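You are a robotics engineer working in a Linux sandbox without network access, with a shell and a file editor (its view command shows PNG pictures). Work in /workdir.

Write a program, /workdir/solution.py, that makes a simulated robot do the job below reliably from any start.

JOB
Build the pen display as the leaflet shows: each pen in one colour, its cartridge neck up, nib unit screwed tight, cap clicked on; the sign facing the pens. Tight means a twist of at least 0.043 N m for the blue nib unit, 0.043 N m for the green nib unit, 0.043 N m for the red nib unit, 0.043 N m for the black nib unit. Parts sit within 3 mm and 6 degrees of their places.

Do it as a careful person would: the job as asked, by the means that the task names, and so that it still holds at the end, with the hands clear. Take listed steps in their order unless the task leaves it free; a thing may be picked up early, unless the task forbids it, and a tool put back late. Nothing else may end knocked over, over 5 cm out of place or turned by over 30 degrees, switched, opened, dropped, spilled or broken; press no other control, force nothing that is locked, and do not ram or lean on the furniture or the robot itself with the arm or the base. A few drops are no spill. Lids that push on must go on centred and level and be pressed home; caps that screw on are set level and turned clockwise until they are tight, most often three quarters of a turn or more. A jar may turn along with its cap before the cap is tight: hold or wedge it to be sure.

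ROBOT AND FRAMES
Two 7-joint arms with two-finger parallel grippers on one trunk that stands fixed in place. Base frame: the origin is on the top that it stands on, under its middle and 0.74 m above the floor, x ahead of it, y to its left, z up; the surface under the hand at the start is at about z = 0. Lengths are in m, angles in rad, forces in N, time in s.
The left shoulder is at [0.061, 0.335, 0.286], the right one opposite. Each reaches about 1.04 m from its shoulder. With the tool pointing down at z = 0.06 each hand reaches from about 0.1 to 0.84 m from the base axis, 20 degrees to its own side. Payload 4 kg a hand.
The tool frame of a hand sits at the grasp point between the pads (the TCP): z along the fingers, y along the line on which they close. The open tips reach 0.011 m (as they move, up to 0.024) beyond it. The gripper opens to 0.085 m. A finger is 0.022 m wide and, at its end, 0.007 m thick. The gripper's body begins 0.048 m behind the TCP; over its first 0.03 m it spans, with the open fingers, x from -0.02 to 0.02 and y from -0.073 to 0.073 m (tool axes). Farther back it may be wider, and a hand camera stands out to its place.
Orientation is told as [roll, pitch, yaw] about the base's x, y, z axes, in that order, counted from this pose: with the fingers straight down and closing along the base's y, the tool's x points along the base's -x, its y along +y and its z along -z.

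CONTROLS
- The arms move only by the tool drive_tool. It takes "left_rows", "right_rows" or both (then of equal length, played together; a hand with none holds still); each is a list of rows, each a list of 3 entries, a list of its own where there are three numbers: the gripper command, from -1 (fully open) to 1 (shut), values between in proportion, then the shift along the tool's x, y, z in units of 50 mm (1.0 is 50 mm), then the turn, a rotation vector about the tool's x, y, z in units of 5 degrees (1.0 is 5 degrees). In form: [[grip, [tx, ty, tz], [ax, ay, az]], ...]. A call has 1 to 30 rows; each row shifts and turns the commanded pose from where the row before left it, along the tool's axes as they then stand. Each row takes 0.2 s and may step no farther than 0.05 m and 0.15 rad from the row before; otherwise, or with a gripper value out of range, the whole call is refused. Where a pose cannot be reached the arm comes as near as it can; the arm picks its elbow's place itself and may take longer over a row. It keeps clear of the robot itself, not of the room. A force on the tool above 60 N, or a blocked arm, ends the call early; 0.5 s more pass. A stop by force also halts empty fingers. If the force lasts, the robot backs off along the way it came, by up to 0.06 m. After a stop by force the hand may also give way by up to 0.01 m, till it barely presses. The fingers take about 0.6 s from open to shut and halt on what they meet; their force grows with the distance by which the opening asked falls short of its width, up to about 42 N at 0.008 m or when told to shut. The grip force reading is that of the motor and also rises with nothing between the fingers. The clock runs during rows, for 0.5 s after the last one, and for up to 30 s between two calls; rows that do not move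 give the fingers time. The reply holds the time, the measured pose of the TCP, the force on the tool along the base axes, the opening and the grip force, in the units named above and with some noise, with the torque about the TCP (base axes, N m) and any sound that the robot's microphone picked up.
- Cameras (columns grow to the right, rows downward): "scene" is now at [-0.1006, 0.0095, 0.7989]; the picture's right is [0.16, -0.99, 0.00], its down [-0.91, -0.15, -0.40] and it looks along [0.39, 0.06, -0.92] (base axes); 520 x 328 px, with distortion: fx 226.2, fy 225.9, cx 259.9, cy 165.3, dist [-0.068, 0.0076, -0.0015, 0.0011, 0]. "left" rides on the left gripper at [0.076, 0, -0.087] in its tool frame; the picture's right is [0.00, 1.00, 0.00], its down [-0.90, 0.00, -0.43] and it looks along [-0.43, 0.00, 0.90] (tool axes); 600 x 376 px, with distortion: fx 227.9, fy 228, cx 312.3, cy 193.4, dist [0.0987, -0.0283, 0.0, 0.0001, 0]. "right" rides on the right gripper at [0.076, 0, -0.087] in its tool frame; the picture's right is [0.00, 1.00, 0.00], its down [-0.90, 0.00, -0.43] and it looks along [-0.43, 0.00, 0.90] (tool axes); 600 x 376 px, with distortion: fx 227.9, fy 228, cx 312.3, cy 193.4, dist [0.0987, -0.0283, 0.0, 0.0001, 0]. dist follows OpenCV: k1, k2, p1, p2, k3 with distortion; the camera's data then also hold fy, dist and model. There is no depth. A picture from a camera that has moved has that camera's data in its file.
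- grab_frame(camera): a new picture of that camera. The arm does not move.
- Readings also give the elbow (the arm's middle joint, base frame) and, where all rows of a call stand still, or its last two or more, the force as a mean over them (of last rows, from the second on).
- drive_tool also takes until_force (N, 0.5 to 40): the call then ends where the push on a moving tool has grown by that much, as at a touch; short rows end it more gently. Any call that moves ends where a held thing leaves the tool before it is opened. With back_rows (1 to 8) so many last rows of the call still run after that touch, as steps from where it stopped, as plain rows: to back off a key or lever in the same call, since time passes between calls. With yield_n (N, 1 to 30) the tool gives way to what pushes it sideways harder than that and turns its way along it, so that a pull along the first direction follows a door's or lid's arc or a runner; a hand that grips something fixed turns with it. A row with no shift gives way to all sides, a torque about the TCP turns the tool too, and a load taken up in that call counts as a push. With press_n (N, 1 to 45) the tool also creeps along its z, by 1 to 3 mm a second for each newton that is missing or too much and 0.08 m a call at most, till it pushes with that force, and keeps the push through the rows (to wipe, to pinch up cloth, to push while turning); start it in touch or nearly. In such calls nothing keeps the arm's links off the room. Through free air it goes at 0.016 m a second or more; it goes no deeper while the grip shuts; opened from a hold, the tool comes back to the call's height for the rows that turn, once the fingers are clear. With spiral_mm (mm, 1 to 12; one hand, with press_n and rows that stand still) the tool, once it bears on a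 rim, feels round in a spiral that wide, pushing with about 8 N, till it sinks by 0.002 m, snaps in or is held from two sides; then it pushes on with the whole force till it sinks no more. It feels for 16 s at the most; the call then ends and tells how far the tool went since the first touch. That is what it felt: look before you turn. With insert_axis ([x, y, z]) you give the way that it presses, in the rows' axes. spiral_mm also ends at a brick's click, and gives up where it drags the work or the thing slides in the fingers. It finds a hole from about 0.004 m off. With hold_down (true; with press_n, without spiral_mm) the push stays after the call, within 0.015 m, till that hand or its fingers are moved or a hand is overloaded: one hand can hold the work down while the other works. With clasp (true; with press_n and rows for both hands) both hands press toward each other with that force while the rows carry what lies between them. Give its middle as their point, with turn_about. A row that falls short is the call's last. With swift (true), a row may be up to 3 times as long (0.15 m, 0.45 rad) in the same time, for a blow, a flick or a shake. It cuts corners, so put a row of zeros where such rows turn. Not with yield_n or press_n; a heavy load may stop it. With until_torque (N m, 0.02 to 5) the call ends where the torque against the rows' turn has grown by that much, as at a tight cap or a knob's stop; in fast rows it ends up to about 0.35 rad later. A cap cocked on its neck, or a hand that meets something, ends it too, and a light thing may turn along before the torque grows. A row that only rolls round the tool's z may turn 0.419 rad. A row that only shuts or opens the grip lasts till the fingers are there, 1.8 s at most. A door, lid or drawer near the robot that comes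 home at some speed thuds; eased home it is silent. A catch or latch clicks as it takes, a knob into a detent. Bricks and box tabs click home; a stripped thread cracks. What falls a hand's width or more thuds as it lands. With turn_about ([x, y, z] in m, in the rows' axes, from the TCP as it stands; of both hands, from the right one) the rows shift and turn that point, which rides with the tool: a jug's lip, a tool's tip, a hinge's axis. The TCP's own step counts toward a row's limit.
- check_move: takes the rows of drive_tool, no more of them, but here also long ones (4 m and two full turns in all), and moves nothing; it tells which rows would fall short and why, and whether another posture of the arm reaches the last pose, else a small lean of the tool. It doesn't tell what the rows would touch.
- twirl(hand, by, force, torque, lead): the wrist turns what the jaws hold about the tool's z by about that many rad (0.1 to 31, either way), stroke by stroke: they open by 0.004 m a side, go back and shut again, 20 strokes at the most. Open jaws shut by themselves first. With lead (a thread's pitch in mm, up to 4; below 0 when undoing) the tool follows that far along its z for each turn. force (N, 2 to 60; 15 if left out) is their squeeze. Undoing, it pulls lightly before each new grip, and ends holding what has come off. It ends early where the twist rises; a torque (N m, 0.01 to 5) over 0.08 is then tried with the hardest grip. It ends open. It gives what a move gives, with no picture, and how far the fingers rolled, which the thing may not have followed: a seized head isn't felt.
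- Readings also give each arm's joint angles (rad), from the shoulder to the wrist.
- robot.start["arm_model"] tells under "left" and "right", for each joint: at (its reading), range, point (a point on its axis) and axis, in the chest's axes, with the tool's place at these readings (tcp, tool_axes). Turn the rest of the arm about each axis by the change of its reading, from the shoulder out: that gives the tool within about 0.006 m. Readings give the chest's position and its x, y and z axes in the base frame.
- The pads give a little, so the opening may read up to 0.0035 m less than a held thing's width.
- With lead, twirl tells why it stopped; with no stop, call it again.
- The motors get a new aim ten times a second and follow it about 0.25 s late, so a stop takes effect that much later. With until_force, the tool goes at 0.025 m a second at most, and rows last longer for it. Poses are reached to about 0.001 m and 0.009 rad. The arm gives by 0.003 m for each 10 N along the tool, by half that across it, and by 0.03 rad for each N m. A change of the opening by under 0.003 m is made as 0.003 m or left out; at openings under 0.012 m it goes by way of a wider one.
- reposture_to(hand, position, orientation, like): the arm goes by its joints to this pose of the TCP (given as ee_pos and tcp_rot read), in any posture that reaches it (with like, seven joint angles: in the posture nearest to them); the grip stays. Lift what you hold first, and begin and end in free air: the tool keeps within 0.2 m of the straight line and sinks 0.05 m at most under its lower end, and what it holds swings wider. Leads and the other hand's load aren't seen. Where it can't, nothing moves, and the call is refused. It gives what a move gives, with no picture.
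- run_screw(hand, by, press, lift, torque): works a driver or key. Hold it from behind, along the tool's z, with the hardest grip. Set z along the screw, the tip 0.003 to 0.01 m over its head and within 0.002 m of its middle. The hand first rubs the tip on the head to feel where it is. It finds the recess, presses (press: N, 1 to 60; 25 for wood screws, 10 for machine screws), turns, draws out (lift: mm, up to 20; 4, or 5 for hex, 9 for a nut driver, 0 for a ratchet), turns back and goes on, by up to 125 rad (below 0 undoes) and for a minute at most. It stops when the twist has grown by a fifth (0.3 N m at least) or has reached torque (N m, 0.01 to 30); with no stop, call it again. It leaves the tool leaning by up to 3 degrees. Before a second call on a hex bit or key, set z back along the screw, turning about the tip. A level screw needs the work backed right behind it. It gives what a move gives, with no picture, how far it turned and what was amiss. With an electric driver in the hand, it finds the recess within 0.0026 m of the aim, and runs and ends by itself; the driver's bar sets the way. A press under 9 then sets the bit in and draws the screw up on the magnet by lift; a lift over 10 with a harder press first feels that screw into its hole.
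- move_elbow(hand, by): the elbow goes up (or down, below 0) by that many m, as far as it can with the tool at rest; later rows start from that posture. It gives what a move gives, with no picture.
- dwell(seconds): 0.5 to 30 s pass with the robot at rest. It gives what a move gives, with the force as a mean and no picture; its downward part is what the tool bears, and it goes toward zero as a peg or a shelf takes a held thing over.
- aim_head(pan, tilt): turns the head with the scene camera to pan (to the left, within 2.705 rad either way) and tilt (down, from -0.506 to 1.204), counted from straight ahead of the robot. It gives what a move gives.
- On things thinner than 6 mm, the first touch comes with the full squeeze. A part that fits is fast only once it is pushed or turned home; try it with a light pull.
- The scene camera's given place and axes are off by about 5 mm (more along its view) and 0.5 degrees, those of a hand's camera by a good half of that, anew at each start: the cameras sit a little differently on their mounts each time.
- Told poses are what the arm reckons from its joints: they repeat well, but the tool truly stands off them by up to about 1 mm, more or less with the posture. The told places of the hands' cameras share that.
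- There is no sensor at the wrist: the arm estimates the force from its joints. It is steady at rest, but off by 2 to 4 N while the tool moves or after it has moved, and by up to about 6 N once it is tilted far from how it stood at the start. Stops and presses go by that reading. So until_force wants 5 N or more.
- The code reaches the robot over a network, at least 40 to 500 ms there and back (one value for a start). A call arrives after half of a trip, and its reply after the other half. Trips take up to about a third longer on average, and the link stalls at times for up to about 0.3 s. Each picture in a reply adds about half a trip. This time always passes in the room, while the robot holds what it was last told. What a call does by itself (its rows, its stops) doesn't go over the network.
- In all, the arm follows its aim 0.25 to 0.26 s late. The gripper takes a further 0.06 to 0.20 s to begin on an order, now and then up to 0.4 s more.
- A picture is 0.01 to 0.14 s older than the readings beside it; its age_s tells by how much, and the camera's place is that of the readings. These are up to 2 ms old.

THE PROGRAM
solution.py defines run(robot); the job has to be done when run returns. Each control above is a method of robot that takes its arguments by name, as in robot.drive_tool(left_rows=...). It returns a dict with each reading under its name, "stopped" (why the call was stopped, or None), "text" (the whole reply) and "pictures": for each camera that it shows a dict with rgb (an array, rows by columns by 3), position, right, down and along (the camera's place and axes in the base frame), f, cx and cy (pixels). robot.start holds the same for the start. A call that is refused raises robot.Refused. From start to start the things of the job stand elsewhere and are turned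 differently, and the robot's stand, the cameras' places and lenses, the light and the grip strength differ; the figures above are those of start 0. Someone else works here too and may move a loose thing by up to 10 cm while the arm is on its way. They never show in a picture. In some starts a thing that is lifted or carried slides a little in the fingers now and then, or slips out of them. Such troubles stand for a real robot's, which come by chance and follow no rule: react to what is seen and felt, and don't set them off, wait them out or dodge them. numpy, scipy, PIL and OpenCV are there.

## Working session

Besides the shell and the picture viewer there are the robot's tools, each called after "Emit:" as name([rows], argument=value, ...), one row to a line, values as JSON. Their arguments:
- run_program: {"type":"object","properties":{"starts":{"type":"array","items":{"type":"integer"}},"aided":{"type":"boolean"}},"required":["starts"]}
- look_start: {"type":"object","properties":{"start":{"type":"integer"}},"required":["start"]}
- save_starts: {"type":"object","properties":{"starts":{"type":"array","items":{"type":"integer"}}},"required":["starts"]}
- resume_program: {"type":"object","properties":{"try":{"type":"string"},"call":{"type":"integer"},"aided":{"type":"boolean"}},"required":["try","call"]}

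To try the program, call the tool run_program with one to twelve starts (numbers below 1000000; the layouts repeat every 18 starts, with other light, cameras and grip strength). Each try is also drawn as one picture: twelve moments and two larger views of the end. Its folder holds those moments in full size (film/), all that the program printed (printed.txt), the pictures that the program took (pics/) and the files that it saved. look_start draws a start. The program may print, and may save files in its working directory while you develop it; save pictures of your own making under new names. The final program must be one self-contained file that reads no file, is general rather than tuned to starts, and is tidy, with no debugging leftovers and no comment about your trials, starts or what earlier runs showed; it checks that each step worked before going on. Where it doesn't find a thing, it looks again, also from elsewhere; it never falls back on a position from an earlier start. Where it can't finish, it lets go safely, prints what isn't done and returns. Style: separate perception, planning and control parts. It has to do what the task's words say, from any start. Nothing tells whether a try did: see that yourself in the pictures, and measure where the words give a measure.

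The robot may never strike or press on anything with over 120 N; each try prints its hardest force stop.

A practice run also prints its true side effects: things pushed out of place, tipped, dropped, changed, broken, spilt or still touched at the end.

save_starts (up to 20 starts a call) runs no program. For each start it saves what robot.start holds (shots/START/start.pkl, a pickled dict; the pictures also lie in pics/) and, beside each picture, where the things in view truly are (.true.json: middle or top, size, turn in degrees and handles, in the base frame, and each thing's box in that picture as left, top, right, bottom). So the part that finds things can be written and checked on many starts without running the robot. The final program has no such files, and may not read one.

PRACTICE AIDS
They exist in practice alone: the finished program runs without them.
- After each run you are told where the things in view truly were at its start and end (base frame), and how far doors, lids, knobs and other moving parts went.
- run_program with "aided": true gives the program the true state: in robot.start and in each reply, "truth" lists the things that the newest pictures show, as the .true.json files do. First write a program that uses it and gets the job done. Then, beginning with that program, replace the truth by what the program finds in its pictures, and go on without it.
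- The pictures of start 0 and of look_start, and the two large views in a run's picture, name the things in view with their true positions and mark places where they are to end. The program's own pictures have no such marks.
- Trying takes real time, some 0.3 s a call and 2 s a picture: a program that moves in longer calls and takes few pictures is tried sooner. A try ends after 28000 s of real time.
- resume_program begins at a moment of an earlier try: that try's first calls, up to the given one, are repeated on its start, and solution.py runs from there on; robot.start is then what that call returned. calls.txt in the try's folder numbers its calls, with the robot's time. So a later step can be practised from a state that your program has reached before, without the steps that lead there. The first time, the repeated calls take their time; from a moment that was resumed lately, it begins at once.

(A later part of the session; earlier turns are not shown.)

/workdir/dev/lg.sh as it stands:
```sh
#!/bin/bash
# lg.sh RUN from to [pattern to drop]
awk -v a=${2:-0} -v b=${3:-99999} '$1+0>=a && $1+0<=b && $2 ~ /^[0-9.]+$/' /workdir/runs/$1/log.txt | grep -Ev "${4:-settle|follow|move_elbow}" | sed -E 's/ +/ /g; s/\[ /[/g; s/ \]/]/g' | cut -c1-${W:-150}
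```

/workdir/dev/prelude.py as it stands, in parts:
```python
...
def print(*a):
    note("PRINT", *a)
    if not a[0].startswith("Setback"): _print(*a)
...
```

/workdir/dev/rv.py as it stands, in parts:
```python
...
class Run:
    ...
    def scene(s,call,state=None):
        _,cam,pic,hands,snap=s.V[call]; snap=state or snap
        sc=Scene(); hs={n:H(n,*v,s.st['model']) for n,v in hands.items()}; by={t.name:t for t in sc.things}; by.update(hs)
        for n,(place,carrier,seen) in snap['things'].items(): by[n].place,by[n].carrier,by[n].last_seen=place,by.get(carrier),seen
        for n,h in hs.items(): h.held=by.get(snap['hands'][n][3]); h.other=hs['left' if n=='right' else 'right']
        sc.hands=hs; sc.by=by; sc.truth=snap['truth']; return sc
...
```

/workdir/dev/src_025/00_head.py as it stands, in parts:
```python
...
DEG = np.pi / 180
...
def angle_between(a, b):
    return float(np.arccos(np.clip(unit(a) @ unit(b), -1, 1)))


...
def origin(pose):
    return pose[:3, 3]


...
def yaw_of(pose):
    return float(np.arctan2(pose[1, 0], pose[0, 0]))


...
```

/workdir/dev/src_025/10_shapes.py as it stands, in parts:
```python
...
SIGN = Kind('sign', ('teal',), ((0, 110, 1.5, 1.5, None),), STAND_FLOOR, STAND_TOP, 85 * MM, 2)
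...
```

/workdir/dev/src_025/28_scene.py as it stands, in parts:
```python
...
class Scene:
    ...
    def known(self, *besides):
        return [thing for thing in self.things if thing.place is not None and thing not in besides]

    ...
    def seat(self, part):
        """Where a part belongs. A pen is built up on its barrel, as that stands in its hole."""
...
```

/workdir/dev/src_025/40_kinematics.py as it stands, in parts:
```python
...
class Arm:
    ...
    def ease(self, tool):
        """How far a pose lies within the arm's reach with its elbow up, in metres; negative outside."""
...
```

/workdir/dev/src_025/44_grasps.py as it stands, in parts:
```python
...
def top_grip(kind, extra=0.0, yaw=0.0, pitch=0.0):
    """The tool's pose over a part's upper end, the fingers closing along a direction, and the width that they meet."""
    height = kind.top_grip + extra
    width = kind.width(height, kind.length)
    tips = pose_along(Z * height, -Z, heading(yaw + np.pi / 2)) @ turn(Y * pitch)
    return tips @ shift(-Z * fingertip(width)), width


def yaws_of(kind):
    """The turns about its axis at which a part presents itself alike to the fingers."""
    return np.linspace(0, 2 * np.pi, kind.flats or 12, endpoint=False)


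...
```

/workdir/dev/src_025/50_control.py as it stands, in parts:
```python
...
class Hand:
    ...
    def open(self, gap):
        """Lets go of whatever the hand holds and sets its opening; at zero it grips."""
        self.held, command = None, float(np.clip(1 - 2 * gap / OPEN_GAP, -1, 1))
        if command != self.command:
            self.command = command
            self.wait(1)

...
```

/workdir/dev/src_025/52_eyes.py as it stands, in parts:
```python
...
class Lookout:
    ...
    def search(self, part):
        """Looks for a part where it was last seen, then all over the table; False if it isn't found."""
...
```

```bash
cd /workdir; sed -n 335,400p dev/src/44_grasps.py; cat dev/lib.py | head -40; ls runs | tr '\n' ' ' | tail -c 1500
```

```text
    return board.clearance(np.array([[*part.centre[:2], BOARD_TOP / 2]]))[0] < 0


def board_moves(part, board, home, things):
    """Shifts that take the peg board away from a part, the most helpful first.

    They leave the board near its home, and shove no other part into a corner.
    """
    def gap(body, move):
        return min(board.clearance(body - move).min(), 0.05)

    fixed, options = [thing for thing in things if thing.kind is None], []
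    own, *lying = [transform(thing.pose, thing.shape.hull(4 * MM)) for thing in [part] + things
                   if thing.kind and not rides(thing, board)]
    outline = transform(board.pose, BOARD.hull(8 * MM))
    leeway = min(clearance(outline, fixed, 8 * MM), 5 * MM)
    for angle, length in itertools.product(np.arange(0, 360, 22.5) * DEG, (20, 30, 40)):
        move = heading(yaw_of(board.pose) + angle) * length * MM
        shoved = [body + move for body in lying if gap(body, move) < min(gap(body, 0), 3 * MM) - 1 * MM]
        if (np.linalg.norm(origin(board.pose) + move - origin(home)) < BOARD_LEEWAY
                and gap(own, move) > gap(own, 0) + 12 * MM
                and clearance(np.vstack([outline + move / 2, outline + move]), fixed, 8 * MM) >= leeway
                and all(clearance(body, fixed, 0.02) == 0.02 for body in shoved)):
            options.append((12 * MM * len(shoved) - gap(own, move), move))
    return [move for _, move in sorted(options, key=lambda option: option[0])]


def plan_board_shifts(hands, part, board, home, things):
    """Ways to slide the peg board, by one of its pegs, away from a part that lies beside it; the best first."""
    grip, found = Grip(0, np.eye(4), PEG_WIDTH + 2 * AMPLE, PEG_GAP), []
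    staying = [thing for thing in things + [part] if not (thing.kind and rides(thing, board))]
    moves = board_moves(part, board, home, things + [column(hand) for hand in hands])
    for (rank, move), peg, yaw in itertools.product(enumerate(moves[:3]), np.vstack(ROWS), yaws_of(BARREL)):
        top = transform(board.pose, peg + (BOARD_TOP + 4 * MM) * Z)
        tool = pose_along(top, -Z, heading(yaw)) @ shift(-Z * fingertip(PEG_WIDTH))
        cost = rank + np.linalg.norm(np.cross(top - origin(board.pose), unit(move))) / (30 * MM)
        hand = min(hands, key=lambda hand: effort(hand, tool))
        cost += max(effort(hand, end) for end in (tool, shift(move) @ tool))
        if (cost < bar(found) and room_for(tool, grip, things + [part, board]) > 2.5 * MM
                and all(room_for(shift(share * move) @ tool, grip, staying) > 2.5 * MM for share in (0.5, 1))
                and (outer := stand_off(hand, tool, PEG_GAP, things)) is not None):
            found.append(Drag(cost, hand, tool, outer, move, move, False))
            found.sort(key=lambda drag: drag.cost)
    return found[:8]


def showing(hand):
    """The pose in which a hand holds its part out at the station for the other hand's camera."""
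    return pose_along(STATION, [0, -hand.side, -1], X) @ shift(-origin(hand.held.place))


def offering(hand):
    """The pose in which a hand that holds a part from the side points it at the other hand."""
    place = hand.held.place
    lean = np.arccos(-axis(place)[2]) / 2
    inward = np.array([0, -hand.side * np.sin(lean), -np.cos(lean)])
    return pose_along(STATION, inward, np.sign(axis(place)[0]) * Z) @ shift(-origin(place))


def corner_first(seat, side, tilt, across, along, height):
    """A pose of the sign that is tilted about a lower corner and shifted from its seat; in degrees and millimetres."""
    corner = side * Y * SIGN.shape(*SIGN.colours).high[1]
    return (seat @ shift(corner + np.array([across, side * along, height]) * MM) @ turn(-side * X * tilt * DEG)
            @ shift(-corner))


import glob,pickle,time,sys,os
import numpy as np, cv2
np.set_printoptions(suppress=True,precision=2,linewidth=170)
def note(*a): print(*[round(x,2) if isinstance(x,float) else x for x in a]) if VERB else None
VERB=False
def part_error(part,pose): return ''
for _f in sorted(glob.glob('/workdir/dev/src/*.py')):
    exec(compile(open(_f).read(),_f,'exec'))
STARTS=[0,1,19]+list(range(2,18))
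def load(s): return pickle.load(open(sorted(glob.glob(f'/workdir/runs/*_start{s}/data.pkl'))[-1],'rb'))
def tpose(t):
    """true pose, origin at the middle"""
    a=(t['yaw']-90)*DEG; ti=t['tilt']*DEG
    if t['tilt']==0: return shift(t['centre'])@turn(Z*t['yaw']*DEG)
    return pose_along(t['centre'],heading(a)*np.sin(ti)+Z*np.cos(ti),heading(a+np.pi/2))
def rdpose(rd,h):
    p=shift(rd[h+'_ee_pos']); p[:3,:3]=Rotation.from_euler('xyz',rd[h+'_tcp_rot']).as_matrix()@np.diag([-1.,1,-1]); return p
def rawproj(p,P):
    q=(P-p['position'])@np.c_[p['right'],p['down'],p['along']]; x=q[...,:2]/q[...,2:]; r2=(x*x).sum(-1,keepdims=True)
    return x*(1+p['dist'][0]*r2+p['dist'][1]*r2*r2)*p['f']+[p['cx'],p['cy']]
def sheet(ims,cols,name='a'):
    H=max(i.shape[0] for i in ims);W=max(i.shape[1] for i in ims)
    ims=[np.pad(i,((0,H-i.shape[0]),(0,W-i.shape[1]),(0,0))) for i in ims]
    while len(ims)%cols: ims.append(np.zeros_like(ims[0]))
    cv2.imwrite(f'/workdir/pics/{name}.png',np.vstack([np.hstack(ims[i:i+cols]) for i in range(0,len(ims),cols)])[:,:,::-1])
def label(im,t):
    im=np.ascontiguousarray(im); cv2.putText(im,str(t),(3,12),0,0.42,(255,255,0),1); return im
def views_of(d,mounts=None):
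    mounts=mounts or {'left':Mount(),'right':Mount()}; out=[]
    for p in d['pics']:
        if p['tag'] in('away','gripper'): continue
        c=p['cam']; o='left' if c=='right' else 'right'
        v=View(p['pic'],mounts[c],[(rdpose(p['rd'],h),float(np.clip(p['rd'][h+'_finger_gap'],0,OPEN_GAP))) for h in(c,o)]); v.tag=p['tag']; v.cam=c; v.truth={t['name']:t for t in p['truth']}; v.rgb=p['pic']['rgb']; out.append(v)
    return out,mounts
def calibrated(s,M=[]):
    if not M: M.append(pickle.load(open('/workdir/dev/mounts.pkl','rb')))
    d=load(s); V,m=views_of(d)
    for c in m: m[c].correction=M[0][s][c]; m[c].calibrated=True
    return d,V
def err(p,t,sym=360): return np.r_[(origin(p)[:2]-t['centre'][:2])*1000,(yaw_of(p)/DEG-t['yaw']+sym/2)%sym-sym/2]
002_start1 003_start0 004_start0 005_start0 006_start0 007_start0 008_start0 009_start0 010_start0 010_start1 011_start10 011_start11 011_start12 011_start19 011_start2 011_start3 011_start4 011_start5 011_start6 011_start7 011_start8 011_start9 012_start13 012_start14 012_start15 012_start16 012_start17 013_start0 014_start0 015_start0 016_start1 016_start10 016_start11 016_start12 016_start2 016_start3 016_start4 016_start5 016_start6 016_start7 016_start8 016_start9 017_start0 018_start2 019_start18 019_start22 019_start23 019_start25 019_start26 019_start27 019_start31 019_start32 019_start33 019_start34 019_start35 019_start37 020_start40 020_start43 020_start45 020_start46 020_start47 020_start48 020_start49 020_start51 020_start52 020_start53 020_start55 021_start43 021_start45 021_start46 021_start53 021_start54 021_start55 021_start56 021_start57 021_start59 021_start60 021_start62 021_start68 022_start46 023_start45 024_start109 024_start110 024_start111 024_start112 024_start113 024_start114 024_start117 024_start118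 024_start121 024_start123 024_start124 024_start125 025_start109 025_start110 025_start123 025_start125 025_start130 025_start133 025_start134 025_start137 025_start138 025_start140 025_start142 025_start144 
```

```bash
cd /workdir; export OMP_NUM_THREADS=1 OPENBLAS_NUM_THREADS=1; cat > dev/t.py <<'E'
exec(open('/workdir/dev/rv.py').read().split("if __name__")[0])
import re
runs=sorted(glob.glob('/workdir/runs/02[0145]_*'),key=lambda d:(int(d.split('start')[1])%18,d))
for d in runs:
    name=os.path.basename(d); log=open(d+'/log.txt').read()
    m=re.search(r'^\s*(\d+) +[\d.]+ take teal sign (\w+)',log,re.M)
    if not m: continue
    r=Run(name); c=max(k for k in r.V if k<=int(m[1])); S=r.scene(c); sign=S.by['teal sign']; seat=S.seat(sign)
    out=f"L{int(d.split('start')[1])%18:2d} {name[:3]}_{name[9:]:4s}{m[2][0]} seat {origin(seat)[:2]} yaw {yaw_of(S.stand.pose)/DEG:4.0f} rack {origin(sign.pose)[:2]}"
    for hn in ('left','right'):
        h=S.hands[hn]
        for yaw in yaws_of(SIGN):
            g=top_grip(SIGN,0,yaw)[0]
            def ro(t):
                o=origin(t)-h.arm.shoulder; return angle_between(o*[1,1,0],t[:3,0]*[1,1,0])/DEG
            out+=f" |{hn[0]} "+' '.join(f"{h.arm.ease(p@g)*1000:4.0f}/{ro(p@g):3.0f}" for p in (sign.pose,seat))
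    tail=log[m.start():]
    print(out,'probes',tail.count(' corner '),'setb',tail.count('Setback'))
E
python dev/t.py
```

```text
L 0 021_54  l seat [ 0.31 -0.06] yaw -153 rack [0.39 0.23] |l  115/ 72  215/ 95 |l  115/108  215/ 85 |r   49/149  140/160 |r   49/ 31  140/ 20 probes 2 setb 0
L 0 025_144 l seat [ 0.31 -0.07] yaw -153 rack [0.39 0.23] |l  117/ 72  215/ 95 |l  117/108  215/ 85 |r   48/149  138/160 |r   48/ 31  138/ 20 probes 1 setb 0
L 1 021_55  l seat [0.2  0.16] yaw    5 rack [0.29 0.33] |l   11/ 89    4/ 58 |l   11/ 91    4/122 |r    6/161   79/ 70 |r    6/ 19   79/110 probes 1 setb 0
L 1 024_109 l seat [0.2  0.16] yaw    5 rack [0.29 0.33] |l   16/ 89    8/ 56 |l   16/ 91    8/124 |r    5/161   81/ 70 |r    5/ 19   81/110 probes 1 setb 1
L 1 025_109 l seat [0.2  0.16] yaw    5 rack [0.29 0.33] |l   18/ 89    7/ 56 |l   18/ 91    7/124 |r    5/161   80/ 70 |r    5/ 19   80/110 probes 0 setb 8
L 2 021_56  l seat [ 0.22 -0.1 ] yaw   14 rack [0.34 0.13] |l  115/ 54  142/ 84 |l  115/126  142/ 96 |r  157/149   60/ 43 |r  157/ 31   60/137 probes 1 setb 0
L 2 025_110 l seat [ 0.22 -0.1 ] yaw   14 rack [0.34 0.13] |l  115/ 54  143/ 84 |l  115/126  143/ 96 |r  167/149   52/ 43 |r  167/ 31   52/137 probes 1 setb 0
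L 3 021_57  l seat [ 0.29 -0.14] yaw   -1 rack [0.39 0.08] |l  177/ 52  159/ 64 |l  177/128  159/116 |r  174/141   75/ 42 |r  174/ 39   75/138 probes 2 setb 0
L 3 024_111 l seat [ 0.29 -0.14] yaw   -1 rack [0.39 0.08] |l  181/ 52  158/ 64 |l  181/128  158/116 |r  171/141   77/ 42 |r  171/ 39   77/138 probes 14 setb 1
L 4 020_40  l seat [ 0.28 -0.18] yaw -163 rack [0.4  0.07] |l  189/ 54  120/ 95 |l  189/126  120/ 85 |r  173/142   44/162 |r  173/ 38   44/ 18 probes 1 setb 0
L 4 024_112 l seat [ 0.27 -0.18] yaw -161 rack [0.4  0.07] |l  188/ 54  118/ 94 |l  188/126  118/ 86 |r  178/142   38/163 |r  178/ 38   38/ 17 probes 1 setb 0
L 4 025_130 l seat [ 0.27 -0.18] yaw -161 rack [0.4  0.07] |l  191/ 54  121/ 94 |l  191/126  121/ 86 |r  174/142   42/164 |r  174/ 38   42/ 16 probes 6 setb 0
L 5 021_59  l seat [ 0.27 -0.03] yaw   15 rack [0.39 0.18] |l  133/ 65  184/ 76 |l  133/115  184/104 |r   92/148  135/ 40 |r   92/ 32  135/140 probes 10 setb 1
L 5 024_113 l seat [ 0.27 -0.03] yaw   15 rack [0.39 0.18] |l  132/ 65  187/ 76 |l  132/115  187/104 |r   92/147  134/ 40 |r   92/ 33  134/140 probes 6 setb 0
L 6 021_60  l seat [ 0.29 -0.11] yaw  -25 rack [0.39 0.13] |l  151/ 58  174/ 38 |l  151/122  174/142 |r  134/145   89/ 70 |r  134/ 35   89/110 probes 1 setb 0
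L 6 024_114 l seat [ 0.29 -0.11] yaw  -25 rack [0.39 0.13] |l  151/ 58  175/ 38 |l  151/122  175/142 |r  136/145   87/ 70 |r  136/ 35   87/110 probes 2 setb 0
L 7 021_43  l seat [ 0.32 -0.15] yaw  149 rack [0.39 0.13] |l  155/ 58  149/148 |l  155/122  149/ 32 |r  133/145   88/115 |r  133/ 35   88/ 65 probes 1 setb 0
L 7 025_133 l seat [ 0.32 -0.15] yaw  149 rack [0.39 0.13] |l  152/ 58  153/148 |l  152/122  153/ 32 |r  135/145   86/114 |r  135/ 35   86/ 66 probes 1 setb 0
L 8 021_62  l seat [0.31 0.  ] yaw   24 rack [0.39 0.23] |l  117/ 72  177/ 78 |l  117/108  177/102 |r   49/149  184/ 29 |r   49/ 31  184/151 probes 2 setb 0
L 8 025_134 l seat [0.3  0.01] yaw   25 rack [0.39 0.23] |l  119/ 73  176/ 78 |l  119/107  176/102 |r   53/150  182/ 30 |r   53/ 30  182/150 probes 3 setb 0
L 9 024_117 l seat [0.23 0.06] yaw   26 rack [0.35 0.27] |l   73/ 82   97/ 84 |l   73/ 98   97/ 96 |r   35/159  186/ 40 |r   35/ 21  186/140 probes 2 setb 0
L10 021_46  l seat [ 0.35 -0.11] yaw   -1 rack [0.39 0.18] |l  133/ 65  177/ 56 |l  133/115  177/124 |r   93/148  130/ 40 |r   93/ 32  130/140 probes 2 setb 0
L10 024_118 l seat [ 0.35 -0.11] yaw   -1 rack [0.39 0.18] |l  128/ 65  175/ 56 |l  128/115  175/124 |r   96/148  131/ 40 |r   96/ 32  131/140 probes 1 setb 0
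L11 020_47  l seat [ 0.31 -0.15] yaw  170 rack [0.39 0.13] |l  155/ 59  157/127 |l  155/121  157/ 53 |r  132/145   83/134 |r  132/ 35   83/ 46 probes 1 setb 0
L11 025_137 l seat [ 0.31 -0.15] yaw  170 rack [0.39 0.13] |l  153/ 58  156/127 |l  153/122  156/ 53 |r  133/144   81/133 |r  133/ 36   81/ 47 probes 1 setb 0
L12 020_48  l seat [0.29 0.01] yaw  166 rack [0.4  0.32] |l  102/ 88  166/140 |l  102/ 92  166/ 40 |r  -29/154  182/110 |r  -29/ 26  182/ 70 probes 2 setb 1
L12 025_138 l seat [0.29 0.01] yaw  166 rack [0.4  0.32] |l  109/ 89  168/140 |l  109/ 91  168/ 40 |r  -29/154  181/110 |r  -29/ 26  181/ 70 probes 1 setb 0
L13 020_49  l seat [ 0.23 -0.13] yaw    3 rack [0.34 0.08] |l  140/ 48  123/ 73 |l  140/132  123/107 |r  199/147   44/ 48 |r  199/ 33   44/132 probes 2 setb 0
L13 024_121 l seat [ 0.23 -0.13] yaw    3 rack [0.34 0.08] |l  143/ 48  125/ 74 |l  143/132  125/106 |r  199/146   45/ 47 |r  199/ 34   45/133 probes 5 setb 0
L14 021_68  l seat [ 0.37 -0.14] yaw  -90 rack [0.39 0.13] |l  153/ 58  143/ 33 |l  153/122  143/147 |r  130/145  138/122 |r  130/ 35  138/ 58 probes 3 setb 0
L14 025_140 l seat [ 0.37 -0.13] yaw  -90 rack [0.39 0.13] |l  151/ 58  142/ 33 |l  151/122  142/147 |r  132/144  138/123 |r  132/ 36  138/ 57 probes 7 setb 0
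L15 020_51  l seat [ 0.24 -0.01] yaw    9 rack [0.34 0.23] |l   70/ 69  157/ 71 |l   70/111  157/109 |r   80/153  133/ 52 |r   80/ 27  133/128 probes 1 setb 0
L15 025_123 l seat [ 0.24 -0.01] yaw    8 rack [0.34 0.23] |l   71/ 69  158/ 70 |l   71/111  158/110 |r   78/153  136/ 51 |r   78/ 27  136/129 probes 7 setb 0
L16 020_52  l seat [ 0.42 -0.13] yaw -101 rack [0.39 0.13] |l  153/ 59  118/ 49 |l  153/121  118/131 |r  131/145  185/130 |r  131/ 35  185/ 50 probes 1 setb 0
L16 024_124 l seat [ 0.42 -0.13] yaw -101 rack [0.39 0.13] |l  152/ 58  116/ 49 |l  152/122  116/131 |r  131/145  185/130 |r  131/ 35  185/ 50 probes 1 setb 0
L16 025_142 l seat [ 0.43 -0.13] yaw -101 rack [0.39 0.13] |l  152/ 59  118/ 49 |l  152/121  118/131 |r  130/145  184/130 |r  130/ 35  184/ 50 probes 1 setb 0
L17 021_53  l seat [ 0.33 -0.11] yaw  -36 rack [0.39 0.13] |l  155/ 58  185/ 23 |l  155/122  185/157 |r  130/145  117/ 77 |r  130/ 35  117/103 probes 2 setb 0
L17 024_125 l seat [ 0.32 -0.11] yaw  -36 rack [0.39 0.13] |l  152/ 59  185/ 23 |l  152/121  185/157 |r  131/145  115/ 77 |r  131/ 35  115/103 probes 14 setb 1
L17 025_125 l seat [ 0.32 -0.11] yaw  -36 rack [0.39 0.13] |l  153/ 59  186/ 23 |l  153/121  186/157 |r  131/145  115/ 77 |r  131/ 35  115/103 probes 1 setb 0
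```

```bash
cd /workdir; for r in 024_start111 024_start125 021_start59 025_start140 024_start109 020_start48; do echo "--- $r"; sed -n '/take teal sign/,$p' runs/$r/log.txt | grep -Ev "settle|follow|==" | sed -E 's/ +/ /g; s/\[ /[/g; s/ \]/]/g' | cut -d' ' -f3- | cut -c1-110 | head -24; done
```

```text
--- 024_start111
take teal sign left 0.20 4.00 0.00 17.00
shut 2.90 3.00 [0.39 0.02 -0.82]
inspect teal sign 1.00 d[-0.03 0.22 0.71] r[0.06 -0.36 -0.15] at [331.04 37.96 298.33] tilt 45
hover left [0.24 -0.91 0.04]
corner -1 0 [0.6 -0.43 21.88]
corner -1 0.90 [-0.4 -1.33 21.78]
corner -1 -0.90 [0.1 1.17 21.68]
corner -1 1.70 [0.5 -1.63 21.78]
corner -1 -1.70 [-0.5 1.57 21.78]
corner -1 0.40 [-0. -0.73 21.88]
corner -1 -0.40 [0.2 0.87 21.48]
corner -1 2.50 [0.5 -2.83 21.48]
corner -1 -2.50 [0.9 2.37 21.38]
corner -1 3.30 [-0.8 -3.43 21.48]
corner -1 -3.30 [0.2 2.47 21.58]
PRINT Setback: the teal sign did not go in.
inspect teal sign 1.00 d[1.1 -0.24 -0.] r[0.45 0.79 -0.] at [331.63 38.9 298.89] tilt 45
hover left [-0.06 0.2 0.12]
corner -1 0 [-0.13 -0.21 21.2]
corner -1 0.90 [-0.33 -1.61 21.8]
corner -1 -0.90 [-0.23 0.29 13.9]
levelled [-1.86 0.39 13.81] [-0.18 -0.21 -0.01]
lowered [-0.06 1.39 -0.49]
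! right move_elbow ['right hand out of reach, approached as far as the arm can: row 1']
--- 024_start125
take teal sign left 0.03 4.00 0.00 17.00
shut 2.90 3.00 [-0.51 0.07 -0.12]
inspect teal sign 1.00 d[2.13 0.46 -0.24] r[-0.03 0.77 -0.01] at [331.9 39.42 298.91] tilt 45
hover left [-1.05 -0.41 -0.]
corner 1 0 [0.48 -0.69 22.12]
corner 1 0.90 [-0.82 -0.49 22.12]
corner 1 -0.90 [0.18 1.01 22.12]
corner 1 1.70 [-1.12 -1.19 22.12]
corner 1 -1.70 [0.68 1.31 22.02]
corner 1 0.40 [-0.12 -0.79 21.92]
corner 1 -0.40 [0.08 1.01 22.02]
corner 1 2.50 [-1.92 -2.19 21.92]
corner 1 -2.50 [1.48 2.01 22.12]
corner 1 3.30 [-2.22 -2.19 22.12]
corner 1 -3.30 [2.28 3.01 21.92]
PRINT Setback: the teal sign did not go in.
inspect teal sign 1.00 d[-0.28 0.1 -0.2] r[-0.03 -0.36 0.03] at [329.22 38.48 299.53] tilt 45
hover left [0.13 -0.29 -0.13]
corner 1 0 [-0.02 -0.49 22.48]
corner 1 0.90 [-0.12 -1.69 22.28]
corner 1 -0.90 [1.08 0.61 14.08]
levelled [1.45 -0.08 14.68] [0.02 0.07 -0.06]
lowered [1.05 0.02 0.28]
! right move_elbow ['right hand out of reach, approached as far as the arm can: row 1']
--- 021_start59
take teal sign left 0.00 4.00 0.00 17.00
shut 2.90 3.00 [0.62 -0.67 0.]
inspect teal sign 1.00 d[0.39 0.16 0.29] r[-0.11 -0.13 0.09] at [331.82 38.41 298.74] tilt 45 err [-0.18 -0.59
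hover left [0.7 -1.25 0.2]
corner 1 0 [-0.07 -0.43 21.57]
corner 1 0.90 [0.13 -0.53 21.97]
corner 1 -0.90 [0.13 1.17 22.17]
corner 1 1.80 [0.13 -1.63 22.07]
corner 1 -1.80 [-0.07 1.97 22.07]
corner 1 2.70 [0.83 -2.83 21.87]
corner 1 -2.70 [-1.37 2.17 21.87]
corner 1 3.60 [0.83 -3.03 21.97]
corner 1 -3.60 [-0.67 2.87 21.87]
PRINT Setback: the teal sign did not go in.
inspect teal sign 0.97 d[-0.33 -0.09 -0.33] r[-0.05 -0.27 0.08] at [330.5 38.54 299.48] tilt 45 err [-0.5 -0.4
hover left [0.14 0.24 0.2]
corner 1 0 [0.4 0. 14.32]
levelled [1.13 0.31 14.19] [0.29 -0.26 0.04]
lowered [0.53 0.21 0.29]
! left move_elbow ['left hand out of reach, approached as far as the arm can: row 1']
seated teal sign 0.39 [1.04 2.93 0.48] 0.82
PRINT The display is built.
real 3754.48 cpu 159.74
--- 025_start140
take teal sign left 0.06 4.00 0.00 17.00
shut 2.80 3.00 [-0.66 -0.09 0.01]
inspect teal sign 1.00 d[1.16 0.11 3.36] r[-0.17 -0.16 -0.16] at [331.6 36.62 296.72] tilt 45
! left move_elbow ['left hand out of reach, approached as far as the arm can: row 1']
hover left [-0.35 -0.69 0.46]
corner 1 0 [1.29 -0.28 22.61]
corner 1 0.90 [-1.11 -0.08 22.31]
corner 1 -0.90 [0.99 0.32 22.01]
corner 1 1.70 [-2.01 0.12 22.31]
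corner 1 -1.70 [1.99 -0.18 22.21]
corner 1 0.40 [-0.91 0.02 22.11]
corner 1 -0.40 [-0.01 -0.98 13.51]
levelled [0.43 -1.53 14.89] [0.1 0.22 -0.06]
lowered [0.93 -0.33 0.29]
seated teal sign 0.59 [-1.06 -0.05 0.21] 0.39
! right move_elbow ['right hand out of reach, approached as far as the arm can: row 1']
PRINT The display is built.
real 5429.39 cpu 183.09
--- 024_start109
take teal sign left 0.47 4.00 0.00 17.00
shut 2.70 3.00 [0.16 0.46 -1.11]
inspect teal sign 0.92 d[2.47 0.19 6.55] r[-0.11 0.81 -0.09] at [330.7 34.39 293.7] tilt 45
! left move_elbow ['left hand out of reach, approached as far as the arm can: row 1']
hover left [0.21 0.39 -0.08]
corner 1 0 [-0.03 0.08 13.53]
levelled [1.61 -0.8 14.17] [0.18 0.35 0.02]
lowered [0.71 0.3 0.47]
! left move_elbow ['left hand out of reach, approached as far as the arm can: row 1']
! check left hand would fall short: row 3 (row 3: the arm would meet the robot's body; short by 0.001 m and 0.
! left move_elbow ['left hand out of reach, approached as far as the arm can: row 1']
PRINT Setback: the stand was not where it had been seen.
! left move_elbow ['left hand out of reach, approached as far as the arm can: row 1']
! check left hand would fall short: row 1, 2, 3, 4, 5, 6, 7, 8, 9, 10, 11, 12 (row 1: the arm would meet the r
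! check left hand would fall short: row 1, 2, 3, 4, 5, 6, 7, 8, 9, 10, 11, 12, 13, 14 (row 1: the arm would me
! check left hand would fall short: row 1, 2, 3, 4, 5, 6, 7, 8, 9, 10, 11, 12, 13, 14, 15, 16, 20 (row 1: the 
! check left hand would fall short: row 1, 2 (row 1: the arm would meet the robot's body; short by 0.026 m and
! check left hand would fall short: row 1, 2, 3, 4, 5, 6, 7, 8 (row 1: the arm would meet the robot's body; sh
! check left hand would fall short: row 1, 2, 3, 4, 5, 6, 7, 8, 9, 10 (row 1: the arm would meet the robot's b
! check left hand would fall short: row 1, 2, 3, 4, 5, 6, 7, 8, 9, 10, 11, 12, 16 (row 1: the arm would meet t
! check left hand would fall short: row 1, 2 (row 1: the arm would meet the robot's body; short by 0.026 m and
! check left hand would fall short: row 4, 5, 6, 7, 8, 9, 10, 11, 12 (row 4: the arm would meet the robot's bo
! check left hand would fall short: row 1, 2, 3, 4, 5, 6, 7, 8, 9, 10, 11, 12, 13, 14 (row 1: the arm would me
! check left hand would fall short: row 1, 2, 3, 4, 5, 6, 7, 8, 9, 10, 11, 12, 13, 14, 15, 16 (row 1: the arm 
--- 020_start48
take teal sign left 0.01 4.00 0.00 17.00
shut 2.90 3.00 [-0.07 -0.5 0.45]
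inspect teal sign 1.00 d[0.64 -0.35 -2.05] r[-0.01 0.24 -0.27] at [331.78 40.59 297.99] tilt 45 err [-0.22 1.5
hover left [0.59 -1.5 -0.58]
corner -1 0 [-0.05 -0.36 14.23]
levelled [11.41 -3.36 21.9] [0.03 -3.88 0.07]
lowered [10.51 -3.36 20.9]
PRINT Setback: the teal sign did not go in.
inspect teal sign 0.75 d[-13.32 -0.32 4.8] r[0.11 -8.03 -0.03] at [323.45 35.82 294.92] tilt 45 err [-0.55 0.8
hover left [0.31 -0.04 0.2]
corner -1 0 [-0.11 -0.15 13.62]
levelled [1.69 -1.01 14.43] [0.09 -0.37 0.03]
lowered [0.49 -0.21 1.93]
seated teal sign 0.45 [-4.93 -0.02 0.57] 2.59
PRINT The display is built.
real 3285.65 cpu 97.79
```

```bash
cd /workdir; sed -n '/take teal sign/,$p' runs/024_start109/log.txt | grep -Ev "settle" | sed -E 's/ +/ /g; s/\[ /[/g; s/ \]/]/g' | cut -c1-130 | awk '!/! check/ || n++<1' | tail -28; for r in 025_start109 024_start109 021_start55; do grep -E "Setback" runs/$r/log.txt | cut -c1-100; echo; done
```

```text
2224 3609.9 take teal sign left 0.47 4.00 0.00 17.00
2230 3618.2 shut 2.70 3.00 [0.16 0.46 -1.11]
2231 3619.8 == teal sign 2
2237 3627.7 inspect teal sign 0.92 d[2.47 0.19 6.55] r[-0.11 0.81 -0.09] at [330.7 34.39 293.7] tilt 45
2243 3639.7 ! left move_elbow ['left hand out of reach, approached as far as the arm can: row 1']
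2245 3640.8 follow stand 0.99 [0.19 0.12 0.15]
2245 3640.8 hover left [0.21 0.39 -0.08]
2250 3646.4 corner 1 0 [-0.03 0.08 13.53]
2251 3649.7 levelled [1.61 -0.8 14.17] [0.18 0.35 0.02]
2252 3651.8 lowered [0.71 0.3 0.47]
2254 3654.2 == check 3
2254 3654.2 follow stand 0.00 [0. 0. 0.]
2257 3679.8 ! left move_elbow ['left hand out of reach, approached as far as the arm can: row 1']
2260 3680.9 ! check left hand would fall short: row 3 (row 3: the arm would meet the robot's body; short by 0.001 m and 0.209 rad;
2264 3691.3 ! left move_elbow ['left hand out of reach, approached as far as the arm can: row 1']
2266 3692.5 follow stand 0.96 [-0.4 -0.23 0.22]
2266 3692.5 PRINT Setback: the stand was not where it had been seen.
2266 3692.5 == check 4
2269 3695.1 ! left move_elbow ['left hand out of reach, approached as far as the arm can: row 1']
2290 3704.6 ! left move_elbow ['left hand out of reach, approached as far as the arm can: row 1']
2296 3709.9 follow stand 0.92 [0.11 -0.09 0.21]
2296 3709.9 seated teal sign 0.46 [-0.85 -2.37 0.14] 2.55
2299 3718.1 ! left move_elbow ['left hand out of reach, approached as far as the arm can: row 1']
2300 3719.5 PRINT The display is built.
2300 3719.5 real 4046.36 cpu 378.19
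1457 2425.8 PRINT Setback: the left hand fell short.
1457 2425.8 PRINT Setback: the teal sign could not be held out.
1470 2450.6 PRINT Setback: there was no way to the place of the teal sign.
1510 2507.7 PRINT Setback: the teal sign was not where it had been seen.
1831 2945.7 PRINT Setback: the teal sign was not found.
2106 3304.6 PRINT Setback: the teal sign was not found.
2382 3675.4 PRINT Setback: the teal sign was not found.
2663 4058.1 PRINT Setback: the teal sign was not found.

 124  184.4 PRINT Setback: the sign was not seen in the rack.
 249  369.2 PRINT Setback: the sign was not seen in the rack.
 590  875.0 PRINT Setback: the black cartridge called for another approach.
 691 1039.8 PRINT Setback: there was no way to the place of the red cartridge.
 703 1057.2 PRINT Setback: there was no way to the place of the red cartridge.
 719 1083.6 PRINT Setback: there was no way to the place of the red cartridge.
 731 1101.0 PRINT Setback: there was no way to the place of the red cartridge.
 743 1119.5 PRINT Setback: there was no way to the place of the red cartridge.
 782 1173.3 PRINT Setback: the red cartridge was not where it had been seen.
1016 1538.1 PRINT Setback: the red cartridge was not found.
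1182 1794.0 PRINT Setback: the left arm did not get where it was sent.
1208 1836.4 PRINT Setback: the red cartridge was not where it had been seen.
2266 3692.5 PRINT Setback: the stand was not where it had been seen.

 825 1482.6 PRINT Setback: the black nib unit called for another approach.
```

```bash
cd /workdir; export OMP_NUM_THREADS=1 OPENBLAS_NUM_THREADS=1; W=150 dev/lg.sh 024_start109 585 705 | head -40; cat > dev/t.py <<'E'
exec(open('/workdir/dev/rv.py').read().split("if __name__")[0])
r=Run('024_start109')
c=max(k for k in r.V if k<=691); S=r.scene(c,r.st['states'][691])
for t in S.known(): print(t.name,t.centre, getattr(t.carrier,'name',None))
E
python dev/t.py
```

```text
 590 875.0 confirm black cartridge 2 0.42 True at [318.41 -127.67 9.82] tilt 84
 590 875.0 PRINT Setback: the black cartridge called for another approach.
 590 875.0 == green cartridge 1
 599 916.1 confirm green cartridge True at [181.97 254.99 42.64] tilt 0
 600 916.1 take green cartridge left 2.64 4.00 2.00 20.80
 606 924.5 shut 6.80 6.80 [0.18 -0.07 -0.42]
 607 926.1 == green cartridge 2
 613 934.3 inspect green cartridge 0.75 d[0.63 -0.16 -0.66] r[0.04 0.2 -0.04] at [315.31 22.69 282.37] tilt 50
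 617 939.0 inspect2 0.72 d[-0.01 -0.83 -0.01] r[1.04 0. -0.47] d[0.09 0. -0.54] r[0.22 0.13 0.5]
 623 947.0 barrel 0.73 [-0.22 -0.04 -0.04]
 623 947.0 hover left [-0.95 -0.13 -0.19]
 623 947.0 own view 0.74 [-0.4 2.21] d[-1.8 -0.32 0.1] r[0.08 0.18 -0.01]
 628 956.9 lowered green cartridge [0. 0. 0.] [0.61 -0.88 2.52]
 630 959.5 == blue cartridge 1
 637 969.1 confirm blue cartridge True at [181.88 355.54 43.12] tilt 1
 638 969.1 take blue cartridge left 3.10 4.00 2.00 20.80
 644 977.6 shut 6.80 6.80 [-0.04 0.6 1.56]
 645 979.2 == blue cartridge 2
 651 986.5 inspect blue cartridge 0.77 d[-0.11 0.03 -0.26] r[0.04 0.46 -0.02] at [313.74 23.01 285.24] tilt 50
 655 990.9 inspect2 0.75 d[-0. -0.37 -0.] r[0.04 0. -0.02] d[0.75 -0. -0.96] r[0.03 0.63 0.07]
 661 999.1 barrel 0.71 [-0.34 -0.34 -0.03]
 661 999.1 hover left [0.05 -0.04 0.04]
 661 999.1 own view 0.76 [0.53 1.48] d[-1.54 0.39 1.07] r[-0.11 -3.54 0.]
 666 1009.0 lowered blue cartridge [0. 0. 0.] [0.33 -0.78 3.91]
 668 1011.4 == red cartridge 1
 673 1015.8 confirm red cartridge True at [182.45 305.25 42.74] tilt 0
 674 1015.8 take red cartridge left 3.04 4.00 2.00 20.80
 680 1025.1 shut 6.80 6.80 [0.32 0.12 -0.44]
 681 1026.7 == red cartridge 2
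 687 1033.8 inspect red cartridge 0.35 d[-18.7 -0.03 -10.25] r[0.01 -11.74 -0.01] at [302.53 31.54 290.55] tilt 46
 691 1039.8 inspect2 0.10 d[-0. 0.02 -0.] r[-0.75 0. 0.16] d[0.02 0. 0.23] r[-0.03 0.03 -0.16]
 691 1039.8 PRINT Setback: there was no way to the place of the red cartridge.
 691 1039.8 == red cartridge 3
 699 1051.4 inspect red cartridge 0.48 d[-13.28 -0.04 -9.75] r[-0.01 -13.83 -0.01] at [317.71 32.47 292.53] tilt 45
 703 1057.2 inspect2 0.10 d[0. 0.02 -0.] r[-0.22 0. -0.01] d[0.11 0. 1.81] r[-0. -0.05 0.01]
 703 1057.2 PRINT Setback: there was no way to the place of the red cartridge.
 703 1057.2 == red cartridge 4
stand [0.2  0.12 0.02] None
leaflet [0.52 0.1  0.13] None
rack [0.24 0.33 0.01] None
peg board [ 0.24 -0.2   0.01] None
tray [ 0.46 -0.34  0.05] None
blue barrel [0.13 0.09 0.05] stand
green barrel [0.18 0.09 0.05] stand
red barrel [0.22 0.1  0.05] stand
black barrel [0.27 0.1  0.05] stand
blue cartridge [0.13 0.09 0.07] stand
green cartridge [0.18 0.09 0.07] stand
red cartridge [0.31 0.03 0.29] left
black cartridge [ 0.32 -0.13  0.01] None
blue nib unit [ 0.32 -0.3   0.02] None
green nib unit [ 0.18 -0.26  0.02] None
red nib unit [ 0.27 -0.06  0.01] None
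black nib unit [ 0.14 -0.26  0.01] None
blue cap [ 0.19 -0.11  0.02] None
green cap [ 0.16 -0.17  0.02] None
red cap [ 0.27 -0.32  0.02] None
black cap [ 0.27 -0.27  0.02] None
purple ink bottle [ 0.31 -0.21  0.04] None
orange ink bottle [ 0.36 -0.1   0.02] None
teal sign [0.29 0.33 0.06] rack
mast [-0.04 -0.    0.4 ] None
```

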